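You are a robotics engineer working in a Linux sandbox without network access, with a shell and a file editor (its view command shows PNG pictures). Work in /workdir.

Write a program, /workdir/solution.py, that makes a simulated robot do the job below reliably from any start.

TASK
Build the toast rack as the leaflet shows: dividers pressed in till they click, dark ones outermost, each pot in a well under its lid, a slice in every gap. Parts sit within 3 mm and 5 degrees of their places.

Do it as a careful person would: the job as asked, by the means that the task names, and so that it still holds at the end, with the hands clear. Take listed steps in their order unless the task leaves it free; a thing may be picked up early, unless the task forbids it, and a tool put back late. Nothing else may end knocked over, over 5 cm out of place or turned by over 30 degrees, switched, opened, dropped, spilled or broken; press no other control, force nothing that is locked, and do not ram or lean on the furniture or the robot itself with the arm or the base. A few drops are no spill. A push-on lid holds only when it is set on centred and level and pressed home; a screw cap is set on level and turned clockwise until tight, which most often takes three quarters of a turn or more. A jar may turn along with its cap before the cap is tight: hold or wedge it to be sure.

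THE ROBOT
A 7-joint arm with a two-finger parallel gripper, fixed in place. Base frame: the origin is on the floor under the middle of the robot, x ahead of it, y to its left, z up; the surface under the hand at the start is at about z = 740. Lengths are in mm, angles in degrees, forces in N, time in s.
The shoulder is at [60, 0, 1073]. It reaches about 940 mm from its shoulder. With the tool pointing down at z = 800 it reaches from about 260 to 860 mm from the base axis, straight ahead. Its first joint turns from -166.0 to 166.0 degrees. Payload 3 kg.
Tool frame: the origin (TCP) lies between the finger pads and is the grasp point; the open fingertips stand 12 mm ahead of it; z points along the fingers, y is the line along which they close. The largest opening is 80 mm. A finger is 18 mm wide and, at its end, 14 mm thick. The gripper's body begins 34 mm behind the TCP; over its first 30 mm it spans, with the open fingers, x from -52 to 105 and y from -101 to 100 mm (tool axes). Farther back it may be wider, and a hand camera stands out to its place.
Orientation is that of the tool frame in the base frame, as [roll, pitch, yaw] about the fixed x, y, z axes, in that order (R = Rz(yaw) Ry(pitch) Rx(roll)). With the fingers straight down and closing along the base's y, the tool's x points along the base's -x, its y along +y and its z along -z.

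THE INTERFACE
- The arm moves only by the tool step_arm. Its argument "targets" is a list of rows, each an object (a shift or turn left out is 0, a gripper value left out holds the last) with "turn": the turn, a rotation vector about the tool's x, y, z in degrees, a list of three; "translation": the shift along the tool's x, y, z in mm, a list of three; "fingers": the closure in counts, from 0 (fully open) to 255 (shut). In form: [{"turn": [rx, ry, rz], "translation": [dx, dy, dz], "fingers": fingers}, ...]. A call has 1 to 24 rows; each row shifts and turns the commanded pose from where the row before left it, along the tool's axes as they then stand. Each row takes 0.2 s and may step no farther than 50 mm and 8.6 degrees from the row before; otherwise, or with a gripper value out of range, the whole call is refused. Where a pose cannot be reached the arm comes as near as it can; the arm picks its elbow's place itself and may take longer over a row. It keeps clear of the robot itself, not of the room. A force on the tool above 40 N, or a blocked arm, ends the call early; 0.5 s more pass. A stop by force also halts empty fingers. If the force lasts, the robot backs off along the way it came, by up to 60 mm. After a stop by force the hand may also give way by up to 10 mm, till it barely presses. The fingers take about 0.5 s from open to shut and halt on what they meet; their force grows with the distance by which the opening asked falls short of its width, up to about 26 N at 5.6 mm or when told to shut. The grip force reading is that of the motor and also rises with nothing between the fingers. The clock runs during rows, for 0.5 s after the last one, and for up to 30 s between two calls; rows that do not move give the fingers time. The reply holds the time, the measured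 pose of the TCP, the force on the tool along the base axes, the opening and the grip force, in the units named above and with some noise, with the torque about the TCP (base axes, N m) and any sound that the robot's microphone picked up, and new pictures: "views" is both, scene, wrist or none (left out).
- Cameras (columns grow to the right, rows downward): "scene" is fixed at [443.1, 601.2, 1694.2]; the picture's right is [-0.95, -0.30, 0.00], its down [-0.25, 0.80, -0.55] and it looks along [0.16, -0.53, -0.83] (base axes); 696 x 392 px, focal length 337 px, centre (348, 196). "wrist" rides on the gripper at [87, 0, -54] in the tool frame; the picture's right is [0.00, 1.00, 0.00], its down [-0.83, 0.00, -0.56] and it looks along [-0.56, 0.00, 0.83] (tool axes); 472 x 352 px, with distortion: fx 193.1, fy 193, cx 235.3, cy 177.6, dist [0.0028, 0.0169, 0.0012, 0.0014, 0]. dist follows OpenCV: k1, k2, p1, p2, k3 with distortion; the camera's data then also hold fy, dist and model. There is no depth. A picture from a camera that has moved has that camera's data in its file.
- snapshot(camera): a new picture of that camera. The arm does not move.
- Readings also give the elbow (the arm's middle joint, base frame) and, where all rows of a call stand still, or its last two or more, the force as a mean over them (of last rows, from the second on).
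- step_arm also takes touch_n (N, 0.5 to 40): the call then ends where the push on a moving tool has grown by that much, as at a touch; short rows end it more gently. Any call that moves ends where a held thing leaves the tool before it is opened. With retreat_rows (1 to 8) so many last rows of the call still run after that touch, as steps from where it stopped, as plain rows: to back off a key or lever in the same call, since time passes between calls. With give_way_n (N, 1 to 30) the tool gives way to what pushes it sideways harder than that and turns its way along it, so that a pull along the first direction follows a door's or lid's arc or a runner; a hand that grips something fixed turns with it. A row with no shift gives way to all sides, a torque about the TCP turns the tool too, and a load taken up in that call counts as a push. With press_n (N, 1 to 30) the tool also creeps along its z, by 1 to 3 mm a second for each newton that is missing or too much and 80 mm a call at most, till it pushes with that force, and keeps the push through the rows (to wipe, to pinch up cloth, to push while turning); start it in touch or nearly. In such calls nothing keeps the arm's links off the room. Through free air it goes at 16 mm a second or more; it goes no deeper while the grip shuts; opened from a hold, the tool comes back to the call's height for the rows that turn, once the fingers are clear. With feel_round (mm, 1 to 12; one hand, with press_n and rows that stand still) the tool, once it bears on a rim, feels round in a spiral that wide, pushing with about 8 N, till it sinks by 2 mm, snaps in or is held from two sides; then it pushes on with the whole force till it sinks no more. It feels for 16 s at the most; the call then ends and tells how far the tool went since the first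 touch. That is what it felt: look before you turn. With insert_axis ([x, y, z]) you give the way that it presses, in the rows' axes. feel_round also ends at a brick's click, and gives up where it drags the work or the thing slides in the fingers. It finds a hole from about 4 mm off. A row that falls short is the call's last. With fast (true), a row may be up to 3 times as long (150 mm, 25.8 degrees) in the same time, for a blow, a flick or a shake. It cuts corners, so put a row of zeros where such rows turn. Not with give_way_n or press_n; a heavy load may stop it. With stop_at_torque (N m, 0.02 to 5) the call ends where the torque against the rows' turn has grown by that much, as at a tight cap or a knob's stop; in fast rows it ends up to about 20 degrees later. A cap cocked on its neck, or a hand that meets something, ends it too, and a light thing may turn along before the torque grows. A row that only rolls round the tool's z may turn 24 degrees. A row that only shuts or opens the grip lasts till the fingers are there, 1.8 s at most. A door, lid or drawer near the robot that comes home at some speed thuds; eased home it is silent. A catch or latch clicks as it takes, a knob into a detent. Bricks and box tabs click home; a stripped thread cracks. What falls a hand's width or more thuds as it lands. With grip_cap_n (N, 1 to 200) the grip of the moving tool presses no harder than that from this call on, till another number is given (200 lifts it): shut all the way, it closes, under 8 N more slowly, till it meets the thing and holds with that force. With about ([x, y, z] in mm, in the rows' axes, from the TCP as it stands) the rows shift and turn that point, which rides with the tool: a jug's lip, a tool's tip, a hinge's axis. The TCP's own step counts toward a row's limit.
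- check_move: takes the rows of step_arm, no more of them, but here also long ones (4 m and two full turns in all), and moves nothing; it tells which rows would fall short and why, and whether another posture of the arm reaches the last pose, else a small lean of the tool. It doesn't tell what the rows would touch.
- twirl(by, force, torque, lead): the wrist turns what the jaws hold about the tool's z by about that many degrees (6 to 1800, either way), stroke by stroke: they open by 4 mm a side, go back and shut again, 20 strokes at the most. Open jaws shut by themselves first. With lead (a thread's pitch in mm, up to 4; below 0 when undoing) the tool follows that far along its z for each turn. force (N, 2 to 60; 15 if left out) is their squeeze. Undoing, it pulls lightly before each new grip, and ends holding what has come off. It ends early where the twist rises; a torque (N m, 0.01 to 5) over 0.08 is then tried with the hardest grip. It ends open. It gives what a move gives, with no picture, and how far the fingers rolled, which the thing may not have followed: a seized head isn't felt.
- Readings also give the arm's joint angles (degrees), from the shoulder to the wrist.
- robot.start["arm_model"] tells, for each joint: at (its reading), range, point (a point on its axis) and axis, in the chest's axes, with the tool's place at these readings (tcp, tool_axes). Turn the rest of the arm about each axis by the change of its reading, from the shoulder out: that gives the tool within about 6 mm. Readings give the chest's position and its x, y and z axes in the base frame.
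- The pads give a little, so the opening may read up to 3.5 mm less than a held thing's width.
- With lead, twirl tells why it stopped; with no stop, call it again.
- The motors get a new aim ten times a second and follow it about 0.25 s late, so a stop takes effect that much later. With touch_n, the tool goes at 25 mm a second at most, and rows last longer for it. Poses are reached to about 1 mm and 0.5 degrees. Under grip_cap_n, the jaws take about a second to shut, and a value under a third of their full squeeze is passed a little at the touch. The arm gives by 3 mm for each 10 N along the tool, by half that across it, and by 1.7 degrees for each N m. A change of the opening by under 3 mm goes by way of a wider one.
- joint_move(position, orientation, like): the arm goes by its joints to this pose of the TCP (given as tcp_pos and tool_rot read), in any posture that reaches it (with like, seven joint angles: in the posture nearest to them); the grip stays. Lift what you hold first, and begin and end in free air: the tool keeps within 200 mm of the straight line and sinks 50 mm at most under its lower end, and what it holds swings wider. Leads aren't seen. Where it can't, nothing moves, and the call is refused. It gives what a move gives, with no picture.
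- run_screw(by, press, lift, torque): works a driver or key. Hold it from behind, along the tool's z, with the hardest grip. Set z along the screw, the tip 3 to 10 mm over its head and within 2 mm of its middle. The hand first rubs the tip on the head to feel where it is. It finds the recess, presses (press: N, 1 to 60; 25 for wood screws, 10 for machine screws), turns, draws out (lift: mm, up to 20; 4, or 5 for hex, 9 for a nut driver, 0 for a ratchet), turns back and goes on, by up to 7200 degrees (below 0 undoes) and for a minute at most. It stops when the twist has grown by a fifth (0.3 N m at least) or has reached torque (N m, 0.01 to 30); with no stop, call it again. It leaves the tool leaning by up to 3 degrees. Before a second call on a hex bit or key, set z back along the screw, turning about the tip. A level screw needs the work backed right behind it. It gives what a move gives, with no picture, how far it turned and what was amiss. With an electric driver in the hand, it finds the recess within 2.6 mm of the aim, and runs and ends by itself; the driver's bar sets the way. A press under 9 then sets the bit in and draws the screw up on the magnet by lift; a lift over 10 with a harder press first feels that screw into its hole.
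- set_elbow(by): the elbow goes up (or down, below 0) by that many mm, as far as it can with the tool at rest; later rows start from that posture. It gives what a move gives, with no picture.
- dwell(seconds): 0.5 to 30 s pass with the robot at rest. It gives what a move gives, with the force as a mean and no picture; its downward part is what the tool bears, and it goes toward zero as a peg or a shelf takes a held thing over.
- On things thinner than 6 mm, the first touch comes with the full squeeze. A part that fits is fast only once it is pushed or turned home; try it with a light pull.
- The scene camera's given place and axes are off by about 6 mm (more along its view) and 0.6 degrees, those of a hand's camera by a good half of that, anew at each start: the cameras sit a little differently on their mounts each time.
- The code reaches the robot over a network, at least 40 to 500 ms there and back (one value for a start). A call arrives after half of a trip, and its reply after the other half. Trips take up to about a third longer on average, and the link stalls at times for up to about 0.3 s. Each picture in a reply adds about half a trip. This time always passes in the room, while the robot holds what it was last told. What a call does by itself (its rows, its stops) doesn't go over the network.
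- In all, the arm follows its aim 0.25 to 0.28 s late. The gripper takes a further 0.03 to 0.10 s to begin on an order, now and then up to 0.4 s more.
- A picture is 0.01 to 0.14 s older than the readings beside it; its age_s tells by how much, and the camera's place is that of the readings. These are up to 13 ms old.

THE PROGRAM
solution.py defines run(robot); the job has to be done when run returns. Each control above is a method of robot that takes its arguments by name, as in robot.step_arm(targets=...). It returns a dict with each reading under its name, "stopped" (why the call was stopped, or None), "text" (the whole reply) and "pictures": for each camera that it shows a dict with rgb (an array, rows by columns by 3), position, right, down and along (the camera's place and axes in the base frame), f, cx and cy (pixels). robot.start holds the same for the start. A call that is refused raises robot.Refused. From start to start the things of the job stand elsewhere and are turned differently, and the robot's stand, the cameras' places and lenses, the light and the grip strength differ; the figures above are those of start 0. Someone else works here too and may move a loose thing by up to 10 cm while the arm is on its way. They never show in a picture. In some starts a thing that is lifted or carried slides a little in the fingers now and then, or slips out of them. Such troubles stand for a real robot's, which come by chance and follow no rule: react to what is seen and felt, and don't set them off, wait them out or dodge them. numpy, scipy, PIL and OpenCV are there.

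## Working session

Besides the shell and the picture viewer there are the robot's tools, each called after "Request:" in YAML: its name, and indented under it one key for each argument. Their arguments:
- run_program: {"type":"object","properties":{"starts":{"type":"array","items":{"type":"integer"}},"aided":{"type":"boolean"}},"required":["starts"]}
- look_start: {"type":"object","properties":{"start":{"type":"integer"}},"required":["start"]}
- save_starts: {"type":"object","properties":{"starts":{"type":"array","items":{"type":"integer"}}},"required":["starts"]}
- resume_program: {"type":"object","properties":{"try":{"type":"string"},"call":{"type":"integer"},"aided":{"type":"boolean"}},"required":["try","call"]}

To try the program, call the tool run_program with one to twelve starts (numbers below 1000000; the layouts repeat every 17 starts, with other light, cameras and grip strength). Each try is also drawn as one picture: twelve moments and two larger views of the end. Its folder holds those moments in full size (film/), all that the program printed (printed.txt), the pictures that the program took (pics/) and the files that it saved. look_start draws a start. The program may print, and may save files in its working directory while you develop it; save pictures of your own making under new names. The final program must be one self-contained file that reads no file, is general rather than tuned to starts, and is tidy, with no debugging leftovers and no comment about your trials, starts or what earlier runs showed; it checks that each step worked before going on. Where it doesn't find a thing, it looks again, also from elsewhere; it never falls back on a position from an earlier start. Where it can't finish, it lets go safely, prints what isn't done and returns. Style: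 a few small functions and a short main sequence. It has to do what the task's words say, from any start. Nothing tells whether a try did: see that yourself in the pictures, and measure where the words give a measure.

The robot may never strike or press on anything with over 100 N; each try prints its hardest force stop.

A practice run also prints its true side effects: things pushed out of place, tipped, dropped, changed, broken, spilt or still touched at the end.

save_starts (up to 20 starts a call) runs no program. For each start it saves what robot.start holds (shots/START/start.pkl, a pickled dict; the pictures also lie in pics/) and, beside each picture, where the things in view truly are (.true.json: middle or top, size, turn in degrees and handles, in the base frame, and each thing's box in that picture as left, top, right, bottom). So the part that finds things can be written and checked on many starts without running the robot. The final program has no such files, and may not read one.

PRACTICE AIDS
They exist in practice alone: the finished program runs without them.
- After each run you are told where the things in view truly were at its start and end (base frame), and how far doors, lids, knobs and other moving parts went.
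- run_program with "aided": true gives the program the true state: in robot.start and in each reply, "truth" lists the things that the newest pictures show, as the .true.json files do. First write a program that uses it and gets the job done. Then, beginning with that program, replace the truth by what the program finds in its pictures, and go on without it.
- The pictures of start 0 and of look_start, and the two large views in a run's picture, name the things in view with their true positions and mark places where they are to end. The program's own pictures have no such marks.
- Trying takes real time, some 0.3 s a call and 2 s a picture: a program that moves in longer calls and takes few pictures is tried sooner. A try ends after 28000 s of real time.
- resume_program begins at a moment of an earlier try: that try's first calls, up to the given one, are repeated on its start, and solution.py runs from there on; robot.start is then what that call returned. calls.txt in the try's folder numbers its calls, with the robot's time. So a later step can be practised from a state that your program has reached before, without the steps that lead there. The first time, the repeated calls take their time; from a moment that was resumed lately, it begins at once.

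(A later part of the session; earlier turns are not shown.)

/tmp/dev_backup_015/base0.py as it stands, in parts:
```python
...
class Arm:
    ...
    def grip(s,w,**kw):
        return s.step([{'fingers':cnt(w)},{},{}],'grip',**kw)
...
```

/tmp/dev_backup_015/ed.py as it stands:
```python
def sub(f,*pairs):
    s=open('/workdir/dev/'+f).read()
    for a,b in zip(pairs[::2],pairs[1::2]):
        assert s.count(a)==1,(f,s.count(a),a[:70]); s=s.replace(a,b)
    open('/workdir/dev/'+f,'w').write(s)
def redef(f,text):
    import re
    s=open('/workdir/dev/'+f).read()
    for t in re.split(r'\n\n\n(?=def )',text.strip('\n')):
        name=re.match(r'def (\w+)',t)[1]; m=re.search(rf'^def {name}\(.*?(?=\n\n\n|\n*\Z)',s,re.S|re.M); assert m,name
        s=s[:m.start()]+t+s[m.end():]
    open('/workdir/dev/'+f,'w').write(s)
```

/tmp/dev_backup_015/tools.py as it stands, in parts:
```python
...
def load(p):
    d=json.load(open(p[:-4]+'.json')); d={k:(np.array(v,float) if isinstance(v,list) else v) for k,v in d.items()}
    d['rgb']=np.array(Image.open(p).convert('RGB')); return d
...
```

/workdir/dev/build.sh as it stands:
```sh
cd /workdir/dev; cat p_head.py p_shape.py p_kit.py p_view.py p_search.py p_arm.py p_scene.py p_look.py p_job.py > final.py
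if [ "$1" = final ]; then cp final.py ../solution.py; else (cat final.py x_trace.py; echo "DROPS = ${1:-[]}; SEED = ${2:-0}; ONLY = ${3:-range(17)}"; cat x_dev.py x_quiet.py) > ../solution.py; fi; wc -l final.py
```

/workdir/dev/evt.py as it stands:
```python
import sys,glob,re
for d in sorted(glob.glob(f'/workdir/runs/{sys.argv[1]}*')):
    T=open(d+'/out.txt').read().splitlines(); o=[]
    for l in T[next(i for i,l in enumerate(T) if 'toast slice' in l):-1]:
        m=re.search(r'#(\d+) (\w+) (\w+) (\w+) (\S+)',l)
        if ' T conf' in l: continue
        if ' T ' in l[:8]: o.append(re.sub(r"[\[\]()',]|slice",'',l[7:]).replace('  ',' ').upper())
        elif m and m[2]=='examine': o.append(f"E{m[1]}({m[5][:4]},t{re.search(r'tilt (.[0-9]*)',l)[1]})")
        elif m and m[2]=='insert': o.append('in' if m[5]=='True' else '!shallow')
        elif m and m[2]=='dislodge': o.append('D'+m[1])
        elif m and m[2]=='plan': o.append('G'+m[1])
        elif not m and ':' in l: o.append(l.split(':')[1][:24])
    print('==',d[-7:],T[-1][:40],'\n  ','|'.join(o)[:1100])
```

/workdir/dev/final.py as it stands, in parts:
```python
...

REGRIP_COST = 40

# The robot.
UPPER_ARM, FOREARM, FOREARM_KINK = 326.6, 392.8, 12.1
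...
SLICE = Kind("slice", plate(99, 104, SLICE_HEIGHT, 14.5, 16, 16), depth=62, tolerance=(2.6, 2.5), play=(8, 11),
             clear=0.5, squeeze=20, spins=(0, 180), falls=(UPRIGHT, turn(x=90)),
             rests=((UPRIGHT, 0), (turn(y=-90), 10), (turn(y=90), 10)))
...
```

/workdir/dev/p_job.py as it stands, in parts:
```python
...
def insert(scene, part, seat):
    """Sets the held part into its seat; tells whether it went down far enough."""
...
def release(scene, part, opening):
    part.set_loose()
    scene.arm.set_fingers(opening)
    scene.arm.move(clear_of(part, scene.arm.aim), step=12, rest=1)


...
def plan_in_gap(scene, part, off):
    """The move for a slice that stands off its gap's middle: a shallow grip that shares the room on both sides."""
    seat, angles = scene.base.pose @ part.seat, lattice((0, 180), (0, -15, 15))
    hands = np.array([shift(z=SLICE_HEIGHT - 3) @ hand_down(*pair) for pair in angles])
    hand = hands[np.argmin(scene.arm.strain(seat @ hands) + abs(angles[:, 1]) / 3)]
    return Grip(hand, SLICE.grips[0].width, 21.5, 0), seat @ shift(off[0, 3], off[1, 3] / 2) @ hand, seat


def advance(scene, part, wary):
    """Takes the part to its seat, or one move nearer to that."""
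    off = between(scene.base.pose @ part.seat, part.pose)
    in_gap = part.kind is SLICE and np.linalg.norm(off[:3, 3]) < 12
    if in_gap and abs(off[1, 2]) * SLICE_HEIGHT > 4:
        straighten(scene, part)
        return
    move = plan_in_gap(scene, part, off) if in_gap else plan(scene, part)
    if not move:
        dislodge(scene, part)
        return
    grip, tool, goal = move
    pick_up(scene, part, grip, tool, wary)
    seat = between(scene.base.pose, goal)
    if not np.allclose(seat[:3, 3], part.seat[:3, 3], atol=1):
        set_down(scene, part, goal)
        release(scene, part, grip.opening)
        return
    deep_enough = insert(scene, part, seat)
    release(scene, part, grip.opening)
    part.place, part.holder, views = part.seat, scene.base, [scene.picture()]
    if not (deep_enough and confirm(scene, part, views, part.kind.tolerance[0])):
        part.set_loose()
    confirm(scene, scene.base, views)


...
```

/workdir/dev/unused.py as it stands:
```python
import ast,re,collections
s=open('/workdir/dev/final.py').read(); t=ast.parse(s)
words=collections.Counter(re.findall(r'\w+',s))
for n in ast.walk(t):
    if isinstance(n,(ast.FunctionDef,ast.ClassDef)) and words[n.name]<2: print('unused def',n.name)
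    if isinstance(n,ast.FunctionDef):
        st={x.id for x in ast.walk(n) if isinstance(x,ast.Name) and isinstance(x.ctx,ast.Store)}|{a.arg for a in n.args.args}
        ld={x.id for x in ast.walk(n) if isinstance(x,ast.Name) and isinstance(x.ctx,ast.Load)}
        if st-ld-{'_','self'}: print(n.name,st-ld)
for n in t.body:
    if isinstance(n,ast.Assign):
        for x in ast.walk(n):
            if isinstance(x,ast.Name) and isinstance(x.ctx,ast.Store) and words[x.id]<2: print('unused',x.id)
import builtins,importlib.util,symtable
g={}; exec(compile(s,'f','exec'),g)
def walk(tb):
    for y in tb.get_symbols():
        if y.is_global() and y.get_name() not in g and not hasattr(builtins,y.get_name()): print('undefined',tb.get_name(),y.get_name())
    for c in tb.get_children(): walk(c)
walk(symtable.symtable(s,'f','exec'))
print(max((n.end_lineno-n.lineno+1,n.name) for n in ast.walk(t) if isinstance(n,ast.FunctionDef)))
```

```bash
cd /workdir/dev; python3 evt.py 025; cat meas.py; for s in 10 27 44 4 15 16; do echo == $s; grep -B1 " T conf" ../runs/025_start$s/out.txt | tail -24 | grep -v "^--" | paste - - | sed 's/  */ /g' | cut -c1-150; done
```

```text
== start10 The toast rack is built. 
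   G120|in|G128|in|G136|OFFSET 270|in|E144(1.00,t1)|in|G158|in|G166|OFFSET 0|in|E174(1.00,t1)|in|G188|in|INSPECT |TIP -18 1|TIP -90 -1|INSPECT -90|E238(1.00,t8)|STRAIGHTEN -90 -7.9|E245(1.00,t1)| the fingers met somethi|E253(1.00,t1)| the fingers met somethi|E260(1.00,t0)| the fingers met somethi|E268(1.00,t1)| the fingers met somethi|E275(1.00,t1)| the fingers met somethi|E283(1.00,t1)| the fingers met somethi|E290(1.00,t1)| the fingers met somethi|E298(1.00,t0)| the fingers met somethi|E305(1.00,t1)| the fingers met somethi|E313(1.00,t1)| the fingers met somethi|E320(1.00,t1)|in|INSPECT 
== start15 The toast rack is built. 
   G107|in|G115|OFFSET 90|in|E123(1.00,t1)| the fingers met somethi|E131(1.00,t2)|in|E144(1.00,t1)|in|G157|in|G165|in|G173|in|G181|OFFSET 90|in|E195(1.00,t2)|in|INSPECT |TIP 90 1|TIP -90 -1|INSPECT 
== start16 The toast rack is built. 
   G107|in|G115|in|G123|OFFSET 0|in|E131(1.00,t1)|in|G145|in|G153|OFFSET 60|in|E161(1.00,t1)|in|G175|in|INSPECT |TIP -18 1|TIP 90 -1|INSPECT 
== start27 The toast rack is built. 
   G161|in|G169|in|G177|OFFSET 0|in|G185|in|G193|in|G201|OFFSET 240|in|E219(1.00,t0)|in|INSPECT |TIP 18 1|TIP -54 1|INSPECT 
== _start4 The toast rack is built. 
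   G107|in|G115|OFFSET 0|in|E123(1.00,t1)|in|G137|in|G145|in|G153|OFFSET 90|in|E165(1.00,t0)|in|G179|E182(0.68,t0)|E189(0.63,t0)|G196|in|INSPECT |TIP 54 -1|TIP -18 1|INSPECT 
== start44 The toast rack is built. 
   G107|in|G115|in|G123|OFFSET 270|in|E131(1.00,t1)|in|G145|in|G153|OFFSET 90|in|E161(1.00,t2)|in|G175|in|INSPECT |TIP 90 1|TIP -54 1|INSPECT 90 -54|E225(1.00,t6)|STRAIGHTEN 90 5.7|E232(1.00,t1)|in|E246(1.00,t7)|STRAIGHTEN -54 7.2|E253(1.00,t0)|in|INSPECT 
import sys,numpy as np
# line: start | base x y yaw | pots | lids | slices | dividers   (heights were all at their seated values)
for l in sys.stdin:
    s,b,*G=l.split('|'); bx,by,yaw=map(float,b.split()); G=[np.array(g.split(),float).reshape(-1,2)-[bx,by] for g in G]
    def errs(a):
        u=np.array([np.cos(np.radians(a)),np.sin(np.radians(a))]); o=[]
        for k,g in enumerate(G):
            y=g@u; x=g@[-u[1],u[0]]; y0=151*np.sign(y) if k<2 else (np.floor(y/36)+.5)*36 if k==2 else np.round(y/36)*36
            o.append(np.c_[x,y-y0])
        return o
    a=min(yaw+np.linspace(-.5,.5,21),key=lambda a:(errs(a)[3]**2).sum()); E=errs(a)
    print(s,*[f'{n} {np.linalg.norm(e,axis=1).max():.1f}' for n,e in zip(('pot','lid','slice','div'),E)],' slice max x,y',abs(E[2]).max(0).round(1))
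== 10
1457 #334 judge jam lid 0.95 moved [-0.5 -0.3 0. ] err [-0.6 -0.8 -0.2] tilt 0/0 	1457 T conf lid 151 0.95 [-0.5 -0.3]
1457 #336 judge honey lid 0.96 moved [-0.5 0. 0. ] err [-0.6 0.7 -0.2] tilt 0/0 	1457 T conf lid -151 0.96 [-0.5 0. ]
1457 #338 judge toast slice 0.33 moved [-1.4 2.1 0. ] err [-0.8 0.7 0.5] tilt 0/90 	1457 T conf slice -90 0.33 [-1.4 2.1]
1457 #340 judge toast slice 0.34 moved [-0.2 0.9 0. ] err [ 0.2 -0.5 0.5] tilt 0/90 	1457 T conf slice 90 0.34 [-0.2 0.9]
1457 #342 judge toast slice 0.38 moved [-2.8 -0.4 0. ] err [-1.4 1.2 0.5] tilt 0/90 	1457 T conf slice -54 0.38 [-2.8 -0.4]
1457 #344 judge toast slice 0.38 moved [ 0.8 -0.5 0. ] err [ 1.1 -0.9 0.5] tilt 0/90 	1457 T conf slice 54 0.38 [ 0.8 -0.5]
1457 #346 judge toast slice 0.29 moved [0. 1.1 0. ] err [-0.5 0.7 0.5] tilt 0/90 	1457 T conf slice -18 0.29 [0. 1.1]
1457 #348 judge toast slice 0.31 moved [-1.7 1. 0. ] err [-0.3 0.6 0.5] tilt 0/90 	1457 T conf slice 18 0.31 [-1.7 1. ]
== 27
1251 #249 judge jam lid 0.99 moved [-0.3 -0.4 0. ] err [ 0.3 0.1 -0.2] tilt 0/0 	1251 T conf lid 151 0.99 [-0.3 -0.4]
1251 #251 judge honey lid 0.92 moved [-0.4 0.8 0. ] err [ 0.3 0.5 -0.2] tilt 0/0 	1251 T conf lid -151 0.92 [-0.4 0.8]
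1251 #253 judge toast slice 0.37 moved [-0.2 1.3 0. ] err [0. 1.9 0.5] tilt 0/90 	1251 T conf slice -90 0.37 [-0.2 1.3]
1251 #255 judge toast slice 0.37 moved [-0.1 -0.2 0. ] err [-0.1 -0.7 0.5] tilt 0/90 	1251 T conf slice 90 0.37 [-0.1 -0.2]
1251 #257 judge toast slice 0.49 moved [ 2.3 -0.9 0. ] err [-0.5 0.6 0.5] tilt 0/90 	1251 T conf slice -54 0.49 [ 2.3 -0.9]
1251 #259 judge toast slice 0.43 moved [ 0.6 -1. 0. ] err [ 0.7 -0.4 0.5] tilt 0/90 	1251 T conf slice 54 0.43 [ 0.6 -1. ]
1251 #261 judge toast slice 0.35 moved [-0.2 0.2 0. ] err [-0. 0.7 0.5] tilt 0/90 	1251 T conf slice -18 0.35 [-0.2 0.2]
1251 #263 judge toast slice 0.35 moved [-0.6 -1.4 0. ] err [-0.5 0.2 0.5] tilt 0/90 	1251 T conf slice 18 0.35 [-0.6 -1.4]
== 44
1119 #267 judge jam lid 1.04 moved [ 0.3 -0.9 0. ] err [-0.3 -0.5 -0.2] tilt 0/0 	1119 T conf lid 151 1.04 [ 0.3 -0.9]
1119 #269 judge honey lid 0.99 moved [-0.1 0.6 0. ] err [-0. 0.2 -0.2] tilt 0/0 	1119 T conf lid -151 0.99 [-0.1 0.6]
1119 #271 judge toast slice 0.43 moved [-0.1 0.9 0. ] err [-0.4 1.4 0.5] tilt 0/90 	1119 T conf slice -90 0.43 [-0.1 0.9]
1119 #273 judge toast slice 0.38 moved [-1.1 -0.8 0. ] err [-0.4 -0.3 0.5] tilt 0/90 	1119 T conf slice 90 0.38 [-1.1 -0.8]
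1119 #275 judge toast slice 0.45 moved [-1.4 0.1 0. ] err [-0.6 0.6 0.5] tilt 0/90 	1119 T conf slice -54 0.45 [-1.4 0.1]
1119 #277 judge toast slice 0.41 moved [-0.9 -1.1 0. ] err [ 0.8 -0.6 0.5] tilt 0/90 	1119 T conf slice 54 0.41 [-0.9 -1.1]
1119 #279 judge toast slice 0.33 moved [-2.8 0.8 0. ] err [-1.1 0.3 0.5] tilt 0/90 	1119 T conf slice -18 0.33 [-2.8 0.8]
1119 #281 judge toast slice 0.36 moved [-0.1 0.8 0. ] err [0.7 0.3 0.5] tilt 0/90 	1119 T conf slice 18 0.36 [-0.1 0.8]
== 4
1034 #220 judge jam lid 0.96 moved [-0.1 -2.1 0. ] err [-0.1 -0.1 -0.2] tilt 0/0 	1034 T conf lid 151 0.96 [-0.1 -2.1]
1034 #222 judge honey lid 0.90 moved [0.3 0.1 0. ] err [-0.3 0.1 -0.2] tilt 0/0 	1034 T conf lid -151 0.9 [0.3 0.1]
1034 #224 judge toast slice 0.38 moved [-1. 1. 0.] err [0.3 1. 0.5] tilt 0/90 	1034 T conf slice -90 0.38 [-1. 1.]
1034 #226 judge toast slice 0.40 moved [-1.6 0.6 0. ] err [0. 0.6 0.5] tilt 0/90 	1034 T conf slice -54 0.4 [-1.6 0.6]
1034 #228 judge toast slice 0.42 moved [0.2 0.1 0. ] err [0.3 0. 0.5] tilt 0/90 	1034 T conf slice 90 0.42 [0.2 0.1]
1034 #230 judge toast slice 0.30 moved [-0.7 0.6 0. ] err [0.3 0.5 0.5] tilt 0/90 	1034 T conf slice -18 0.3 [-0.7 0.6]
1034 #232 judge toast slice 0.45 moved [ 0.2 -0.7 0. ] err [ 0.9 -0.7 0.5] tilt 0/90 	1034 T conf slice 54 0.45 [ 0.2 -0.7]
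1034 #234 judge toast slice 0.33 moved [-0.3 0.2 0. ] err [0.1 0.2 0.5] tilt 0/90 	1034 T conf slice 18 0.33 [-0.3 0.2]
== 15
1021 #225 judge jam lid 0.99 moved [-0.5 -0.2 0. ] err [ 0.5 -0.5 -0.2] tilt 0/0 	1021 T conf lid 151 0.99 [-0.5 -0.2]
1021 #227 judge honey lid 0.87 moved [ 0.3 -0.6 0. ] err [-0. 0.5 -0.2] tilt 0/0 	1021 T conf lid -151 0.87 [ 0.3 -0.6]
1021 #229 judge toast slice 0.29 moved [ 1. -2.2 0. ] err [-0.1 -0.5 0.5] tilt 0/90 	1021 T conf slice 90 0.29 [ 1. -2.2]
1021 #231 judge toast slice 0.43 moved [1.3 0.5 0. ] err [ 0.5 -0.8 0.5] tilt 0/90 	1021 T conf slice 54 0.43 [1.3 0.5]
1021 #233 judge toast slice 0.40 moved [ 0.1 -0.2 0. ] err [-0.6 -0.4 0.5] tilt 0/90 	1021 T conf slice 18 0.4 [ 0.1 -0.2]
1021 #235 judge toast slice 0.37 moved [0.7 0.7 0. ] err [-0.7 -0.4 0.5] tilt 0/90 	1021 T conf slice -18 0.37 [0.7 0.7]
1021 #237 judge toast slice 0.41 moved [-1.1 -2.2 0. ] err [-0.6 0.8 0.5] tilt 0/90 	1021 T conf slice -54 0.41 [-1.1 -2.2]
1021 #239 judge toast slice 0.65 moved [1.1 0.6 0. ] err [ 0. -0.5 -0.5] tilt 0/90 	1021 T conf slice -90 0.65 [1.1 0.6]
== 16
 985 #199 judge jam lid 0.95 moved [ 0.4 -0.7 0. ] err [ 0.6 0.2 -0.2] tilt 0/0 	 985 T conf lid 151 0.95 [ 0.4 -0.7]
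 985 #201 judge honey lid 0.72 moved [-0.1 0.4 0. ] err [ 0.1 0.8 -0.2] tilt 0/0 	 985 T conf lid -151 0.72 [-0.1 0.4]
 985 #203 judge toast slice 0.35 moved [0.6 0.7 0. ] err [ 0.5 -0.3 0.5] tilt 0/90 	 985 T conf slice 90 0.35 [0.6 0.7]
 985 #205 judge toast slice 0.46 moved [-0.1 0.5 0. ] err [ 0.8 -0.4 0.5] tilt 0/90 	 985 T conf slice 54 0.46 [-0.1 0.5]
 985 #207 judge toast slice 0.41 moved [-0.1 -1.1 0. ] err [0.9 0.1 0.5] tilt 0/90 	 985 T conf slice 18 0.41 [-0.1 -1.1]
 985 #209 judge toast slice 0.35 moved [1.1 0.1 0. ] err [0.5 0.2 0.5] tilt 0/90 	 985 T conf slice -18 0.35 [1.1 0.1]
 985 #211 judge toast slice 0.39 moved [1.7 1.1 0. ] err [0.2 0.5 0.5] tilt 0/90 	 985 T conf slice -54 0.39 [1.7 1.1]
 985 #213 judge toast slice 0.50 moved [0.2 0.2 0. ] err [0.2 1.2 0.5] tilt 0/90 	 985 T conf slice -90 0.5 [0.2 0.2]
```

```bash
cd /workdir/runs/025_start10; grep -E "examine|met something" out.txt | tail -23 | cut -c1-130; awk '$2>=1090 && $2<=1420' trace.txt | grep "'touch_n': 4" | cut -c1-130; cd ../025_start15; sed -n '/#173 /,/#205 /p' out.txt | grep -v "T conf" | cut -c1-130
```

```text
 914 #174 examine toast slice 1.00 err [0.5 0.1 0.8] tilt 1/90 [ 579. -235.  819.] views [92, 93, 94] 6s
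1077 #238 examine toast slice 1.00 err [ 0.1 -0.1  0.4] tilt 8/98 [ 505. -230.  819.] views [109, 110, 111] 5s
1115 #245 examine toast slice 1.00 err [ 0.6  0.4 -0.2] tilt 1/90 [ 511. -230.  818.] views [112, 113, 114] 5s
toast slice: the fingers met something on the way down
1144 #253 examine toast slice 1.00 err [ 0.1  0.7 -1.5] tilt 1/90 [ 512. -229.  817.] views [116, 117, 118] 5s
toast slice: the fingers met something on the way down
1173 #260 examine toast slice 1.00 err [ 0.2  0.3 -0.8] tilt 0/90 [ 511. -229.  817.] views [119, 120, 121] 5s
toast slice: the fingers met something on the way down
1202 #268 examine toast slice 1.00 err [ 0.4  1.  -0.7] tilt 1/90 [ 512. -229.  817.] views [123, 124, 125] 5s
toast slice: the fingers met something on the way down
1233 #275 examine toast slice 1.00 err [ 1.   0.2 -1.1] tilt 1/90 [ 511. -230.  817.] views [126, 127, 128] 5s
toast slice: the fingers met something on the way down
1262 #283 examine toast slice 1.00 err [ 0.8  0.6 -1.4] tilt 1/90 [ 512. -230.  817.] views [130, 131, 132] 5s
toast slice: the fingers met something on the way down
1291 #290 examine toast slice 1.00 err [ 0.8  0.5 -0.7] tilt 1/90 [ 511. -230.  817.] views [133, 134, 135] 4s
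toast slice: the fingers met something on the way down
1320 #298 examine toast slice 1.00 err [ 0.1  0.5 -0.7] tilt 0/90 [ 511. -229.  817.] views [137, 138, 139] 4s
toast slice: the fingers met something on the way down
1347 #305 examine toast slice 1.00 err [ 0.5  0.4 -1.1] tilt 1/90 [ 511. -230.  817.] views [140, 141, 142] 4s
toast slice: the fingers met something on the way down
1375 #313 examine toast slice 1.00 err [ 0.9  0.4 -0.9] tilt 1/90 [ 511. -230.  817.] views [144, 145, 146] 5s
toast slice: the fingers met something on the way down
1404 #320 examine toast slice 1.00 err [ 0.2  0.6 -1.1] tilt 1/90 [ 512. -229.  817.] views [147, 148, 149] 5s
548 1130.8 7  {'touch_n': 4} [509.9, -230.4, 881.6] [180.0, 0.2, 88.8] F [-0.5, 0.0, 0.2] T [0.01, -0.02, 0.0] w 21.2 0.0 ["stoppe
559 1160.0 7  {'touch_n': 4} [509.6, -229.8, 881.4] [179.9, -0.1, 88.6] F [-0.6, -0.6, 1.4] T [-0.04, -0.04, 0.0] w 22.2 0.0 ["sto
571 1188.8 7  {'touch_n': 4} [509.6, -229.1, 881.5] [179.9, 0.0, 88.5] F [-0.6, -0.2, 1.9] T [-0.01, -0.07, -0.01] w 21.6 0.3 ["st
584 1220.2 7  {'touch_n': 4} [510.1, -230.0, 882.3] [179.8, 0.1, 88.5] F [-1.0, -0.7, 2.6] T [-0.01, -0.02, -0.01] w 21.9 0.0 ["st
596 1249.3 7  {'touch_n': 4} [510.0, -229.3, 882.0] [-179.9, -0.1, 88.5] F [0.4, 0.3, 0.2] T [-0.01, -0.06, -0.01] w 21.9 0.0 ["st
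607 1278.4 7  {'touch_n': 4} [509.4, -231.8, 881.3] [-180.0, 0.0, 88.5] F [0.0, -0.3, 1.1] T [0.02, -0.07, -0.02] w 22.4 0.0 ["sto
619 1306.6 7  {'touch_n': 4} [509.6, -230.2, 881.8] [-179.9, 0.1, 88.5] F [-0.9, -0.4, 0.8] T [0.02, -0.07, 0.04] w 21.9 0.0 ["sto
630 1334.2 7  {'touch_n': 4} [509.6, -229.6, 881.4] [179.9, 0.1, 88.4] F [-0.7, 0.3, 0.1] T [0.02, -0.03, 0.03] w 21.0 0.0 ["stopp
642 1362.4 7  {'touch_n': 4} [509.6, -230.5, 881.6] [-179.8, -0.2, 88.4] F [-1.2, 0.4, 1.8] T [-0.03, -0.02, 0.03] w 21.6 0.0 ["st
653 1391.3 7  {'touch_n': 4} [510.0, -230.0, 882.0] [179.6, 0.0, 88.5] F [-0.4, -0.2, 3.0] T [-0.06, -0.04, -0.02] w 22.0 0.0 ["st
 841 #173 plan toast slice w 15.5 at [ 0.  0. 95.] pick [ 565. -629.  847.] lean 10 post [698.  57.  54.] place [ 500. -299.  861.
 845 #174 judge toast slice 0.74 moved [-0.1  0.3  0. ] err [-0.1  0.3  0.5] tilt 0/90 
 857 #176 check_hold toast slice err [ 0.2  0.5 -0. ] tilt 0/90 slid [0. 0. 0.] w 15.5 
 857 #177 judge white base 0.42 moved [-0.2  0.3  0. ] err [0.2 0.2 0. ] tilt 0/0 
 862 #178 enter toast slice True [-0.8  0.3 58. ] 
 869 #175 insert toast slice True [-0.1  0.2  0.3] clicks 7 
 872 #179 judge toast slice 0.61 moved [-0.6  0.4  0. ] err [0.  0.5 0.5] tilt 0/90 
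 872 #180 judge white base 0.25 moved [ 0.3 -0.2  0. ] err [ 0.6 -0.2  0. ] tilt 0/0 
 872 #181 plan toast slice w 15.5 at [ 0.  0. 99.] pick [ 565. -665.  851.] lean 30 post [695.  44.  64.] place [ 498. -335.  865.
 876 #182 judge toast slice 0.38 moved [0.4 0.3 0. ] err [0.4 0.3 0.5] tilt 0/90 
 886 #184 check_hold toast slice err [-0.4  0.2  0. ] tilt 0/90 slid [0. 0. 0.] w 15.7 
 886 #185 judge white base 0.05 moved [-0.2  0.   0. ] err [ 0.3 -0.   0. ] tilt 0/0 
 886 #186 judge light divider -0.22 moved [ 0.4 -0.4  0. ] err [  0.1 -36.4  -0.2] tilt 0/0 
 886 #187 judge light divider 0.00 moved [ 0.1 -0.4  0. ] err [-0.2 -0.5 -0.2] tilt 0/0 
 886 #188 judge light divider 0.00 moved [0. 0. 0.] err [ 0.5 -0.1 -0.2] tilt 0/0 
 886 #189 judge light divider 0.00 moved [0. 0. 0.] err [ 0.3 -0.1 -0.2] tilt 0/0 
 886 #190 judge light divider 0.00 moved [0. 0. 0.] err [ 0.1 -0.2 -0.2] tilt 0/0 
 886 #191 judge dark divider 0.47 moved [-0.   0.2  0. ] err [ 2.00e-01 -2.16e+02 -2.00e-01] tilt 0/0 
 894 #192 enter toast slice True [-0.4 -0.2 57.7] 
 894 T offset 90
 902 #183 insert toast slice True [0.7 3.1 0. ] clicks 7 
 905 #193 judge toast slice 0.31 moved [-11.8   3.8   0. ] err [-12.7   1.5   0.5] tilt 0/90 
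 905 #194 judge white base -0.10 moved [-0.2  0.2  0. ] err [0.3 0.1 0. ] tilt 0/0 
 926 #196 spot toast slice 0.63 err [-0.4 -0.4  0.5] tilt 0/90 6s
 926 #197 judge toast slice 0.44 moved [ 1.1  3.9 -1.3] err [ 0.1  0.9 -0.8] tilt 1/90 
 926 #198 judge toast slice 0.46 moved [ 0.2 -0.2 -1.7] err [-0.7 -1.  -1.4] tilt 2/90 
 926 #199 judge toast slice -0.12 moved [-1.1  0.7 -1.6] err [-2.  -4.7 -0.4] tilt 9/90 
 926 #200 judge toast slice 0.06 moved [-0.8 -2.3  0.6] err [-1.7 -0.8  0.6] tilt 18/90 
 926 #201 judge toast slice -0.16 moved [-1.2  3.1 -2.4] err [-2.1 -4.5 -1.1] tilt 10/90 
 926 #195 examine toast slice 1.00 err [-0.7 -1.  -1.4] tilt 2/90 [ 498. -333.  817.] views [93, 94, 95] 7s
 938 #202 judge toast slice 0.31 moved [0.6 0.3 0. ] err [-0.1 -0.7 -1.4] tilt 2/90 
 946 #204 check_hold toast slice err [-1.6  0.1  0.2] tilt 0/90 slid [0. 0. 0.] w 15.2 
 946 #205 judge white base 0.46 moved [-0.3  0.   0. ] err [ 0.2 -0.   0. ] tilt 0/0 
```

```bash
cd /workdir/dev; cat x_dev.py | cut -c1-260; cat lib2.py | cut -c1-220; cat slchk.py | cut -c1-220
```

```text
import pickle, time, copy
class D: log = []; ev = []; truth = []; scene = None; drops = {}; forced = None
def P(*a): print('%4.0f' % D.scene.arm.state['clock'], *a, flush=True)
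def tname(p): return {'divider': 'end divider' if p.colour == 'dark' else 'rack divider', 'slice': 'toast slice', 'pot': p.colour + ' pot', 'lid': p.colour + ' pot lid', 'base': 'marble base'}.get(p.kind.name)
def err(p, pose=None, views=None):
    pose = p.pose if pose is None else pose; c = carry(pose, p.kind.shape.middle)
    T = [t for n in ([v.n for v in views] if views else [-1]) for t in D.log[n]['truth'] if t['name'] == tname(p)]
    tl = round(np.degrees(np.arccos(np.clip(pose[2, 2], -1, 1))))
    if not T: return f'at {c.round()} tilt {tl}'
    t = min(T, key=lambda t: np.linalg.norm(t['centre'] - c))
    return f"err {(pose[:3, :3].T @ (c - t['centre'])).round(1)} tilt {tl}/{t['tilt']}"
def event(tag, part, views=()):
    s = D.scene; r, o, st = s.arm.robot, s.overview, s.arm.state; s.arm.robot = s.overview = None; s.arm.state = {k: v for k, v in st.items() if k != 'pictures'}
    def enc(t): return dict(kind=t.kind.name, colour=t.colour, place=t.place, seat=t.seat, trail=t.trail, holder=None if t.holder is None else 'arm' if t.holder is s.arm else t.holder.kind.name)
    D.ev.append(copy.deepcopy(dict(tag=tag, part=s.parts.index(part) if part in s.parts else part.kind.name, views=[v.n for v in views], things=[enc(t) for t in [s.base, s.leaflet, s.comb, s.board] + s.parts], mount=s.mount, white=s.white, table=s.table, headi
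    s.arm.robot, s.overview, s.arm.state = r, o, st
    return len(D.ev) - 1
def wrapf(name, after):
    f = globals()[name]
    def g(scene, part, *a, **k):
        views = next((x for x in a if isinstance(x, list)), [x for x in a if isinstance(x, View)])
        n = event(name, part, views); t = time.process_time(); o = f(scene, part, *a, **k)
        P(f'#{n}', name, part, after(scene, part, o, views, *a), '%.0fs' % (time.process_time() - t) if time.process_time() - t > 2 else ''); return o
    globals()[name] = g
def rp(p): return f"{p[:3, 3].round()} lean {np.degrees(np.arccos(-p[2, 2].clip(-1, 1))):.0f} post {np.round(D.scene.arm.posture(p))}"
wrapf('judge', lambda s, p, o, v, pose, *a: f'{o[0]:.2f} moved {(carry(between(pose, o[1]), p.kind.shape.middle) - p.kind.shape.middle).round(1)} {err(p, o[1], v)}')
wrapf('spot', lambda s, p, o, v, *a: f'{o[0]:.2f} {err(p, o[1], v)}')
wrapf('examine', lambda s, p, o, v, *a: f'{o:.2f} {err(p, None, v)} {p.middle.round()} views {[x.n for x in v]}')
wrapf('find_holder', lambda s, p, o, v, *a: f'{D.score:.2f} {p.pose[:3, 3].round()} {bearing(p.pose[:3, 0]):.1f}')
wrapf('plan', lambda s, p, o, v: o and f'w {o[0].width} at {o[0].pose[:3, 3]} pick {rp(o[1])} place {rp(o[2] @ o[0].pose)} up {o[2][2, :3].round(1)}')
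wrapf('check_hold', lambda s, p, o, v, *a: f"{err(p)} slid {(p.place - D.ev[-1]['things'][4 + s.parts.index(p)]['place'])[:3, 3].round(1)} w {s.arm.opening}")
wrapf('enter', lambda s, p, o, v, seat: f'{o} {between(s.base.pose @ seat, p.pose)[:3, 3].round(1)}')
wrapf('insert', lambda s, p, o, v, seat: f'{o} {between(s.base.pose @ seat, p.pose)[:3, 3].round(1)} clicks {s.arm.clicks}')
wrapf('dislodge', lambda s, p, o, v: f"to {p.middle.round()} tool {s.arm.pose[:3, 3].round()} F {s.arm.state['wrist_force']} {s.arm.state['stopped']}")
_search, _picture, _press, _low, _bring, _init = search, Scene.picture, press, low_way, bring, Scene.__init__
def search(*a, **k):
    o = _search(*a, **k); D.score = o[0]; return o
def press(scene, *a):
    _press(scene, *a); P('press', scene.arm.pose[:3, 3], scene.arm.push, scene.arm.clicks)
def picture(s):
    v = _picture(s); v.n = len(D.log) - 1; return v
def init(s, arm): D.scene = s; _init(s, arm)
Scene.picture, Scene.__init__ = picture, init
def bring(scene, part, goal):
    i = scene.parts.index(part)
    if i in D.drops:
        arm = scene.arm; g = shift(z=part.kind.depth + 18) @ goal @ np.linalg.inv(part.place)
        w = [arm.aim, *low_way(scene, g), g]; w = [p for a, b in zip(w, w[1:]) for p in arm.path(a, b, 42)]
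        k = max(1, int(len(w) * D.drops.pop(i))); wd = arm.held_width; arm.held_width = 0
        arm.move(*w[:max(0, k - 6)]); D.forced = round(255 * (1 - min(80, wd + 9) / 80)); arm.move(*w[max(0, k - 6):k + 2])
        arm.set_fingers(0); P('FORCED DROP', part, k, len(w), arm.pose[:3, 3].round(), arm.opening)
        if arm.opening > 3: arm.set_fingers(wd + 9)
        raise Trouble('forced')
    return _bring(scene, part, goal)
class Dev(Traced):
    def snapshot(s, camera):
        o = Traced.__getattr__(s, 'snapshot')(camera=camera); a = D.scene.arm
        D.log.append(dict(tag=str(len(D.log)), cam=camera, tool=a.pose, truth=o.get('truth', []), opening=a.opening, clock=a.state['clock'], position=o['pictures'][camera]['position'])); return o
    def step_arm(s, targets, **k):
        if D.forced is not None: targets[max(0, len(targets) - 3)]['fingers'] = D.forced; D.forced = None
        return Traced.__getattr__(s, 'step_arm')(targets=targets, **k)
_install = install
def install(scene, part):
    if scene.parts.index(part) in ONLY: _install(scene, part)
_job = run
def run(robot):
    rng = np.random.default_rng(int(robot.start['pictures']['scene']['rgb'].sum()) + SEED)
    D.drops = {int(i): rng.uniform(.1, 1) for group, n in DROPS for i in rng.choice(group, n, replace=False)}
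    try: _job(Dev(robot))
    finally:
        pickle.dump(D.log, open('log.pkl', 'wb')); pickle.dump(D.ev, open('ev.pkl', 'wb'))
import tools, pickle, glob, time, os, sys
from tools import runlog, load, montage, label
for f in ('p_head','p_shape','p_kit','p_view','p_search','p_arm','p_scene','p_look','p_job'):
    exec(compile(open(f'/workdir/dev/{f}.py').read(),f+'.py','exec'))
cv2.setNumThreads(1); np.set_printoptions(suppress=True,linewidth=200)
def draw(v,shapes,solids=[],s=2,crop=None):
    im=cv2.resize(np.uint8((v.rgb*(0.6+0.4*v.clear[...,None])*1.2).clip(0,255)),None,fx=s,fy=s,interpolation=cv2.INTER_CUBIC)
    for sh,c in zip(shapes,[(0,255,255),(255,0,255),(0,255,0),(255,255,0),(80,80,255)]*9):
        for p in v.pixels(visible_edges(sh,v,solids)[:,0,:3]): cv2.circle(im,tuple(np.int32(((p+.5)*s-.5)*16)),12,c,-1,cv2.LINE_AA,4)
    if crop:
        c=(v.pixels(shapes[0].points.mean(0))+.5)*s; im=cv2.getRectSubPix(im,(crop,crop) if np.isscalar(crop) else crop,(float(round(c[0])),float(round(c[1]))))
    return im
def tilt(P): return np.degrees(np.arccos(np.clip(P[2,2],-1,1)))
class Run:
    def __init__(s,name):
        s.d=name if name[0]=='/' else sorted(glob.glob(f'/workdir/runs/{name}*'))[0]; s.name=os.path.basename(s.d); s.L=runlog(s.d); s.E=pickle.load(open(s.d+'/ev.pkl','rb'))
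    def view(s,n,sc):
        l=s.L[n]; pic=load(l['file']); v=View(pic,(l['tool'] if abs(sc.mount[0,3])>40 else camera_pose(pic))@sc.mount,l['tool'],l['opening'],sc.white); v.n=n; return v
    def at(s,n):
        e=s.E[n]; sc=Scene.__new__(Scene); a=sc.arm=Arm.__new__(Arm); vars(a).update(e['arm'])
        for k in('mount','white','table','heading'): setattr(sc,k,e[k])
        K={k.name:k for k in(BASE,COMB,BOARD,LEAFLET,DIVIDER,SLICE,POT,LID)}
        T=[Thing(K[t['kind']],t['colour'],t['place'],None,t['seat'],t.get('trail',())) for t in e['things']]; sc.base,sc.leaflet,sc.comb,sc.board=T[:4]
        for t,x in zip(T,e['things']): t.holder=x['holder'] and getattr(sc,x['holder'])
        sc.dividers,sc.pots,sc.lids,sc.slices=T[4:11],T[11:13],T[13:15],T[15:]
        p=getattr(sc,e['part']) if isinstance(e['part'],str) else sc.parts[e['part']]
        return sc,p,[s.view(i,sc) for i in e['views']]
    def true(s,p,V,c=None):
        name={'divider': 'end divider' if p.colour == 'dark' else 'rack divider', 'slice': 'toast slice', 'pot': p.colour + ' pot', 'lid': p.colour + ' pot lid', 'base': 'marble base'}[p.kind.name]
        T=[t for v in V for t in s.L[v.n]['truth'] if t['name']==name]
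        return min(T,key=lambda t:np.linalg.norm(t['centre']-(p.middle if c is None else c))) if T else None
def runs(*a): return [d for x in a for d in sorted(glob.glob(f'/workdir/runs/{x}*'))]
import glob,numpy as np,re
np.set_printoptions(precision=1,suppress=True,linewidth=200)
D={'slice':[],'pot':[]}; shown=0
for d in sorted(glob.glob('/workdir/runs/01[68]*')):
    T=open(d+'/trace.txt').read().splitlines()
    P=lambda l:np.array(eval(re.findall(r'\[-?[\d.]+, -?[\d.]+, -?[\d.]+\]',l)[0]))
    for i,l in enumerate(T):
        if "'touch_n': 2.5" in l and ' w ' in T[i-1]:
            w=float(re.search(r' w (\S+)',l)[1]); k='slice' if w<20 else 'pot'; j=i-1 if w<20 else i-2
            if ' w ' not in T[j]: continue
            e=P(l)-P(T[j]); D[k].append([np.hypot(*e[:2]),e[2]])
            if k=='slice' and D[k][-1][0]>1.3 and shown<3:
                shown+=1
                for x in T[i-4:i+2]: print('  ',re.sub(r'[\[\]\',{}]','',x.split(' T ')[0]))
                print()
for k,v in D.items(): v=np.array(v); print(k,len(v),np.percentile(v[:,0],[50,75,90,97,100]),np.percentile(v[:,1],[0,10,50,90,100]))
```

```bash
cd /workdir/dev; cat > sltr.py <<'EOF'
import pickle,sys,glob,numpy as np
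np.set_printoptions(precision=1,suppress=True,linewidth=200)
def track(d):
    L=pickle.load(open(d+'/log.pkl','rb')); base=None; out=[]
    for l in L:
        for t in l['truth']:
            if t['name']=='marble base': base=t
        if base is None: continue
        yaw=np.radians(base.get('yaw',base.get('turn'))); u=np.array([np.cos(yaw),np.sin(yaw)]); r={}
        for t in l['truth']:
            if t['name']=='toast slice' and 816<t['centre'][2]<821:
                g=(np.array(t['centre'])-base['centre'])[:2]; y=g@u; x=g@[-u[1],u[0]]
                if abs(x)<15 and abs(y)<108: y0=(np.floor(y/36)+.5)*36; r[int(y0)]=(round(x,1),round(y-y0,1),t['tilt'])
        out.append((l['tag'],l['clock'],r))
    return out
if __name__=='__main__':
    d=glob.glob(f'/workdir/runs/{sys.argv[1]}')[0]
    print(pickle.load(open(d+'/log.pkl','rb'))[-1]['truth'][0])
    for tag,c,r in track(d):
        if r: print(tag,c,' '.join(f'{k}:({v[0]},{v[1]})' for k,v in sorted(r.items())))
EOF
python3 sltr.py 025_start15; awk '$2>=926 && $2<=1005' ../runs/025_start15/trace.txt | cut -c1-140
```

```text
{'name': 'marble base', 'centre': [502.0, -245.0, 753.0], 'size': [374.0, 120.0, 26.0], 'yaw': 87.0, 'tilt': 0, 'foot_top_z': [740.0, 766.0]}
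63 593.5 90:(-1.3,0.2)
64 597.4 90:(-1.3,0.2)
65 610.1 90:(-1.3,0.2)
66 625.2 54:(-1.0,3.1) 90:(-1.4,-1.8)
67 631.0 54:(-1.0,3.1) 90:(-1.4,-1.8)
68 635.1 54:(-1.0,3.1) 90:(-1.4,-1.8)
69 639.4 54:(-1.0,3.1) 90:(-1.4,-1.8)
70 654.5 54:(-1.0,3.1) 90:(-1.4,-1.8)
71 663.3 54:(-1.0,3.1) 90:(-1.4,-1.8)
72 667.6 54:(-1.0,3.1) 90:(-1.4,-1.8)
73 671.7 54:(-1.0,3.1) 90:(-1.4,-1.8)
74 692.9 90:(-1.4,-1.8)
75 719.8 54:(-2.1,2.2) 90:(-1.4,-1.8)
76 725.3 54:(-2.1,2.2) 90:(-1.4,-1.8)
77 729.5 54:(-2.1,2.2) 90:(-1.4,-1.8)
78 733.8 54:(-2.1,2.2) 90:(-1.4,-1.8)
79 755.9 90:(-1.4,-1.8)
80 775.3 54:(-1.1,1.1) 90:(-1.4,-1.8)
81 780.5 54:(-1.1,1.1) 90:(-1.4,-1.8)
82 793.1 54:(-1.1,1.1) 90:(-1.4,-1.8)
83 807.9 18:(-1.1,0.1) 54:(-1.1,1.1) 90:(-1.4,-1.8)
84 811.8 18:(-1.1,0.1) 54:(-1.1,1.1) 90:(-1.4,-1.8)
85 825.3 18:(-1.1,0.1) 54:(-1.1,1.1) 90:(-1.4,-1.8)
86 841.2 -18:(-1.9,1.1) 18:(-1.1,0.1) 54:(-1.1,1.1) 90:(-1.4,-1.8)
87 845.0 -18:(-1.9,1.1) 18:(-1.1,0.1) 54:(-1.1,1.1) 90:(-1.4,-1.8)
88 856.6 -18:(-1.9,1.1) 18:(-1.1,0.1) 54:(-1.1,1.1) 90:(-1.4,-1.8)
89 871.9 -54:(0.2,-0.1) -18:(-1.9,1.1) 18:(-1.1,0.1) 54:(-1.1,1.1) 90:(-1.4,-1.8)
90 875.8 -54:(0.2,-0.1) -18:(-1.9,1.1) 18:(-1.1,0.1) 54:(-1.1,1.1) 90:(-1.4,-1.8)
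91 885.5 -54:(0.2,-0.1) -18:(-1.9,1.1) 18:(-1.1,0.1) 54:(-1.1,1.1) 90:(-1.4,-1.8)
92 905.0 -90:(-1.6,3.0) -54:(0.1,-2.1) -18:(-1.9,1.1) 18:(-1.1,0.1) 54:(-1.1,1.1) 90:(-1.4,-1.8)
93 915.0 -90:(-1.6,3.0) -54:(0.0,-3.1) -18:(-1.9,1.1) 18:(-1.1,0.1) 54:(-1.1,1.1) 90:(-1.4,-1.8)
94 921.5 -90:(-1.6,3.0) -54:(0.0,-3.1) -18:(-1.9,1.1) 18:(-1.1,0.1) 54:(-1.1,1.1) 90:(-1.4,-1.8)
95 925.7 -90:(-1.6,3.0) -54:(0.0,-3.1) -18:(-1.9,1.1) 18:(-1.1,0.1) 54:(-1.1,1.1) 90:(-1.4,-1.8)
96 937.8 -90:(-1.6,3.0) -54:(0.0,-3.1) -18:(-1.9,1.1) 18:(-1.1,0.1) 54:(-1.1,1.1) 90:(-1.4,-1.8)
97 946.2 -54:(0.0,-3.1) -18:(-1.9,1.1) 18:(-1.1,0.1) 54:(-1.1,1.1) 90:(-1.4,-1.8)
98 960.1 -90:(-1.7,-0.0) -54:(0.0,-3.1) -18:(-1.9,1.1) 18:(-1.1,0.1) 54:(-1.1,1.1) 90:(-1.4,-1.8)
99 962.2 -90:(-1.7,-0.0) -54:(0.0,-3.1) -18:(-1.9,1.1) 18:(-1.1,0.1) 54:(-1.1,1.1) 90:(-1.4,-1.8)
100 964.8 -90:(-1.7,-0.0) -54:(0.0,-3.1) -18:(-1.9,1.1) 18:(-1.1,0.1) 54:(-1.1,1.1) 90:(-1.4,-1.8)
101 972.6 -90:(-1.7,-0.0) -54:(0.0,-3.1) -18:(-1.9,1.1) 18:(-1.1,0.1) 54:(-1.1,1.1) 90:(-1.4,-1.8)
102 975.1 -90:(-1.7,-0.0) -54:(0.0,-3.1) -18:(-1.9,1.1) 18:(-1.1,0.1) 54:(-1.1,1.1) 90:(-1.4,-1.8)
103 1008.3 -90:(-1.7,1.0) -54:(0.0,-3.1) -18:(-1.9,1.1) 18:(-1.1,0.1) 54:(-1.1,1.1) 90:(-1.4,-1.8)
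104 1010.7 -90:(-1.7,-0.0) -54:(0.0,-3.1) -18:(-1.9,1.1) 18:(-1.1,0.1) 54:(-1.1,1.1) 90:(-1.4,-1.8)
105 1018.5 -90:(-1.7,-0.0) -54:(0.0,-3.1) -18:(-1.9,1.1) 18:(-1.1,0.1) 54:(-1.1,1.1) 90:(-1.4,-1.8)
106 1020.9 -90:(-1.7,-0.0) -54:(0.0,-3.1) -18:(-1.9,1.1) 18:(-1.1,0.1) 54:(-1.1,1.1) 90:(-1.4,-1.8)
467 935.9 3 [186]  [502.1, -334.3, 942.3] [-179.9, -4.9, -163.8] F [-0.01, 0.07, -0.13] T [0.01, -0.01, 0.05] w 21.5 0.1  J [-40.4, 12.0, 4.
468 937.8 6   [497.2, -335.3, 901.6] [-179.6, 0.1, 177.2] F [0.12, -0.25, -0.24] T [0.01, -0.04, -0.01] w 21.5 0.0  J [-40.1, 14.5, 2.6, 127
470 940.2 7  {'touch_n': 4} [497.6, -336.0, 868.0] [-179.6, 0.1, 177.2] F [0.5, 0.6, 0.6] T [-0.02, 0.0, 0.0] w 21.5 0.0  J [-39.8, 18.6, 2.
471 941.2 1   [497.7, -335.3, 868.1] [180.0, 0.0, 177.2] F [0.4, 0.4, -0.1] T [0.0, -0.01, 0.01] w 21.5 0.0  J [-40.0, 18.6, 2.5, 127.1, -1.
472 942.9 3 [255] {'grip_cap_n': 20} [497.8, -335.3, 868.2] [180.0, 0.0, 177.2] F [0.08, -0.03, 0.25] T [-0.02, -0.03, 0.02] w 15.2 19.6  J 
473 946.2 12   [498.9, -335.8, 947.9] [180.0, 0.0, 177.2] F [-0.5, 0.3, -1.2] T [-0.03, 0.01, 0.0] w 15.2 19.2  J [-39.1, 10.0, 1.7, 125.3, 
475 947.6 2   [498.3, -335.3, 934.2] [180.0, 0.0, 177.2] F [0.0, -0.6, -0.7] T [0.01, 0.0, 0.0] w 15.2 19.2  J [-39.0, 11.2, 1.6, 126.0, -0.
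476 950.1 9  {'touch_n': 12} [498.4, -335.2, 925.9] [180.0, 0.0, 177.2] F [0.04, 0.21, -0.28] T [0.02, 0.02, -0.01] w 15.2 19.8  J [-39.0, 1
477 952.9 10  {'touch_n': 4} [497.9, -335.3, 876.8] [180.0, 0.0, 177.2] F [1.0, 0.2, -1.5] T [0.02, -0.02, 0.0] w 15.2 19.2  J [-38.7, 17.6,
478 953.8 1   [498.0, -335.3, 877.1] [180.0, 0.0, 177.2] F [0.05, 0.02, -0.19] T [0.01, -0.01, 0.01] w 15.2 19.2  J [-38.7, 17.6, 1.3, 127.1
479 957.1 18  {'touch_n': 2.5} [498.2, -335.3, 868.1] [180.0, 0.0, 177.2] F [0.6, -0.6, 0.5] T [0.02, 0.04, 0.02] w 15.2 18.7 ["stopped in r
480 958.6 3 [186]  [498.2, -335.3, 868.1] [180.0, 0.0, 177.2] F [-0.16, 0.13, 0.2] T [-0.04, 0.02, -0.03] w 21.4 0.1  J [-38.6, 18.7, 1.2, 1
481 960.1 4   [498.5, -334.8, 903.0] [180.0, 0.0, 177.2] F [0.1, 0.4, -0.3] T [0.02, -0.01, -0.01] w 21.4 0.0  J [-38.5, 14.5, 1.2, 126.7, -
483 962.2 5   [511.9, -315.2, 968.5] [179.9, -9.9, 176.7] F [-0.23, 0.14, 0.76] T [0.0, 0.01, 0.03] w 21.4 0.1  J [-34.4, 11.8, 0.9, 117.4, 
485 964.8 7   [519.7, -175.4, 967.5] [179.9, -9.9, 176.7] F [0.03, 0.57, -0.13] T [-0.04, 0.02, 0.02] w 21.4 0.0  J [-26.4, 3.3, 6.4, 129.1,
487 970.7 24   [497.3, -170.8, 968.9] [-179.9, -10.0, -38.4] F [-0.1, 0.9, -0.3] T [0.01, -0.01, 0.0] w 21.4 0.1  J [-19.2, -8.2, -1.8, 147.
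488 972.6 6   [494.7, -169.9, 968.6] [-179.9, -10.0, -23.2] F [-0.35, -0.06, 0.1] T [0.01, -0.02, 0.02] w 21.4 0.0  J [-16.6, -8.7, -4.9, 14
490 975.1 7   [487.4, -307.7, 967.9] [179.9, -9.7, -33.3] F [0.07, -0.65, -0.02] T [0.01, -0.01, 0.0] w 21.4 0.0  J [-22.5, 0.8, -13.3, 137.
492 980.0 3 [255] {'grip_cap_n': 25} [487.5, -307.6, 967.8] [179.9, -9.7, -33.2] F [0.16, -0.13, 0.07] T [0.02, -0.02, -0.02] w 0.0 30.3  J 
493 985.5 24   [506.3, -162.0, 914.9] [179.7, -0.6, -176.1] F [0.3, 0.0, -0.5] T [0.0, 0.01, -0.01] w 0.0 29.8  J [-11.8, 2.6, -8.1, 141.4, 
494 986.8 3   [507.9, -154.7, 912.0] [-179.9, 0.0, 176.8] F [0.37, -0.04, -0.05] T [-0.03, -0.01, 0.0] w 0.0 30.2  J [-11.1, 2.6, -7.9, 142.
495 990.9 18  {'touch_n': 2} [507.7, -154.0, 883.2] [-179.9, 0.0, 176.8] F [-0.6, 0.4, -0.8] T [-0.02, 0.02, 0.0] w 0.0 30.5 ["stopped in ro
496 994.4 14  {'press_n': 2} [508.8, -135.5, 883.1] [-179.9, 0.0, 176.8] F [-0.3, -0.2, 3.1] T [-0.04, 0.02, -0.08] w 0.0 30.6  J [-9.8, 5.9
497 995.5 1   [508.4, -135.3, 923.4] [-179.9, 0.1, 176.9] F [0.3, 0.7, 0.1] T [0.05, -0.02, -0.03] w 0.0 30.2  J [-9.7, 0.4, -7.0, 142.9, 0.
498 998.1 9   [498.1, -334.4, 910.0] [179.7, -0.1, 177.2] F [0.19, -0.41, -0.45] T [-0.01, 0.02, 0.0] w 0.0 30.5  J [-22.4, 14.3, -15.0, 126
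499 1002.1 18  {'touch_n': 2} [498.3, -334.7, 883.1] [179.7, -0.1, 177.2] F [0.3, -0.1, 1.2] T [0.0, -0.03, 0.03] w 0.0 30.0 ["stopped in ro
```

```bash
cd /workdir/dev; cat > e15.py <<'EOF'
from ed import *
sub('p_head.py', "REGRIP_COST = 40\n", "REGRIP_COST = 40\nGAP_OPENING = 21.5  # leaves the fingers as much room to a slice as to its neighbours\n")
sub('p_job.py', "SLICE.grips[0].width, 21.5, 0)", "SLICE.grips[0].width, GAP_OPENING, 0)",
"""    deep_enough = insert(scene, part, seat)
    release(scene, part, grip.opening)""", """    deep_enough = insert(scene, part, seat)
    release(scene, part, GAP_OPENING if part.kind is SLICE else grip.opening)""")
EOF
python3 e15.py; bash build.sh final; python3 unused.py; awk 'length>120' final.py | wc -l; python3 -c "import ast;ast.parse(open('/workdir/solution.py').read())"; cmp final.py ../solution.py && cp final.py final_026.py
```

```text
1483 final.py
unused def __str__
undefined top y
(27, 'scorer')
0
```

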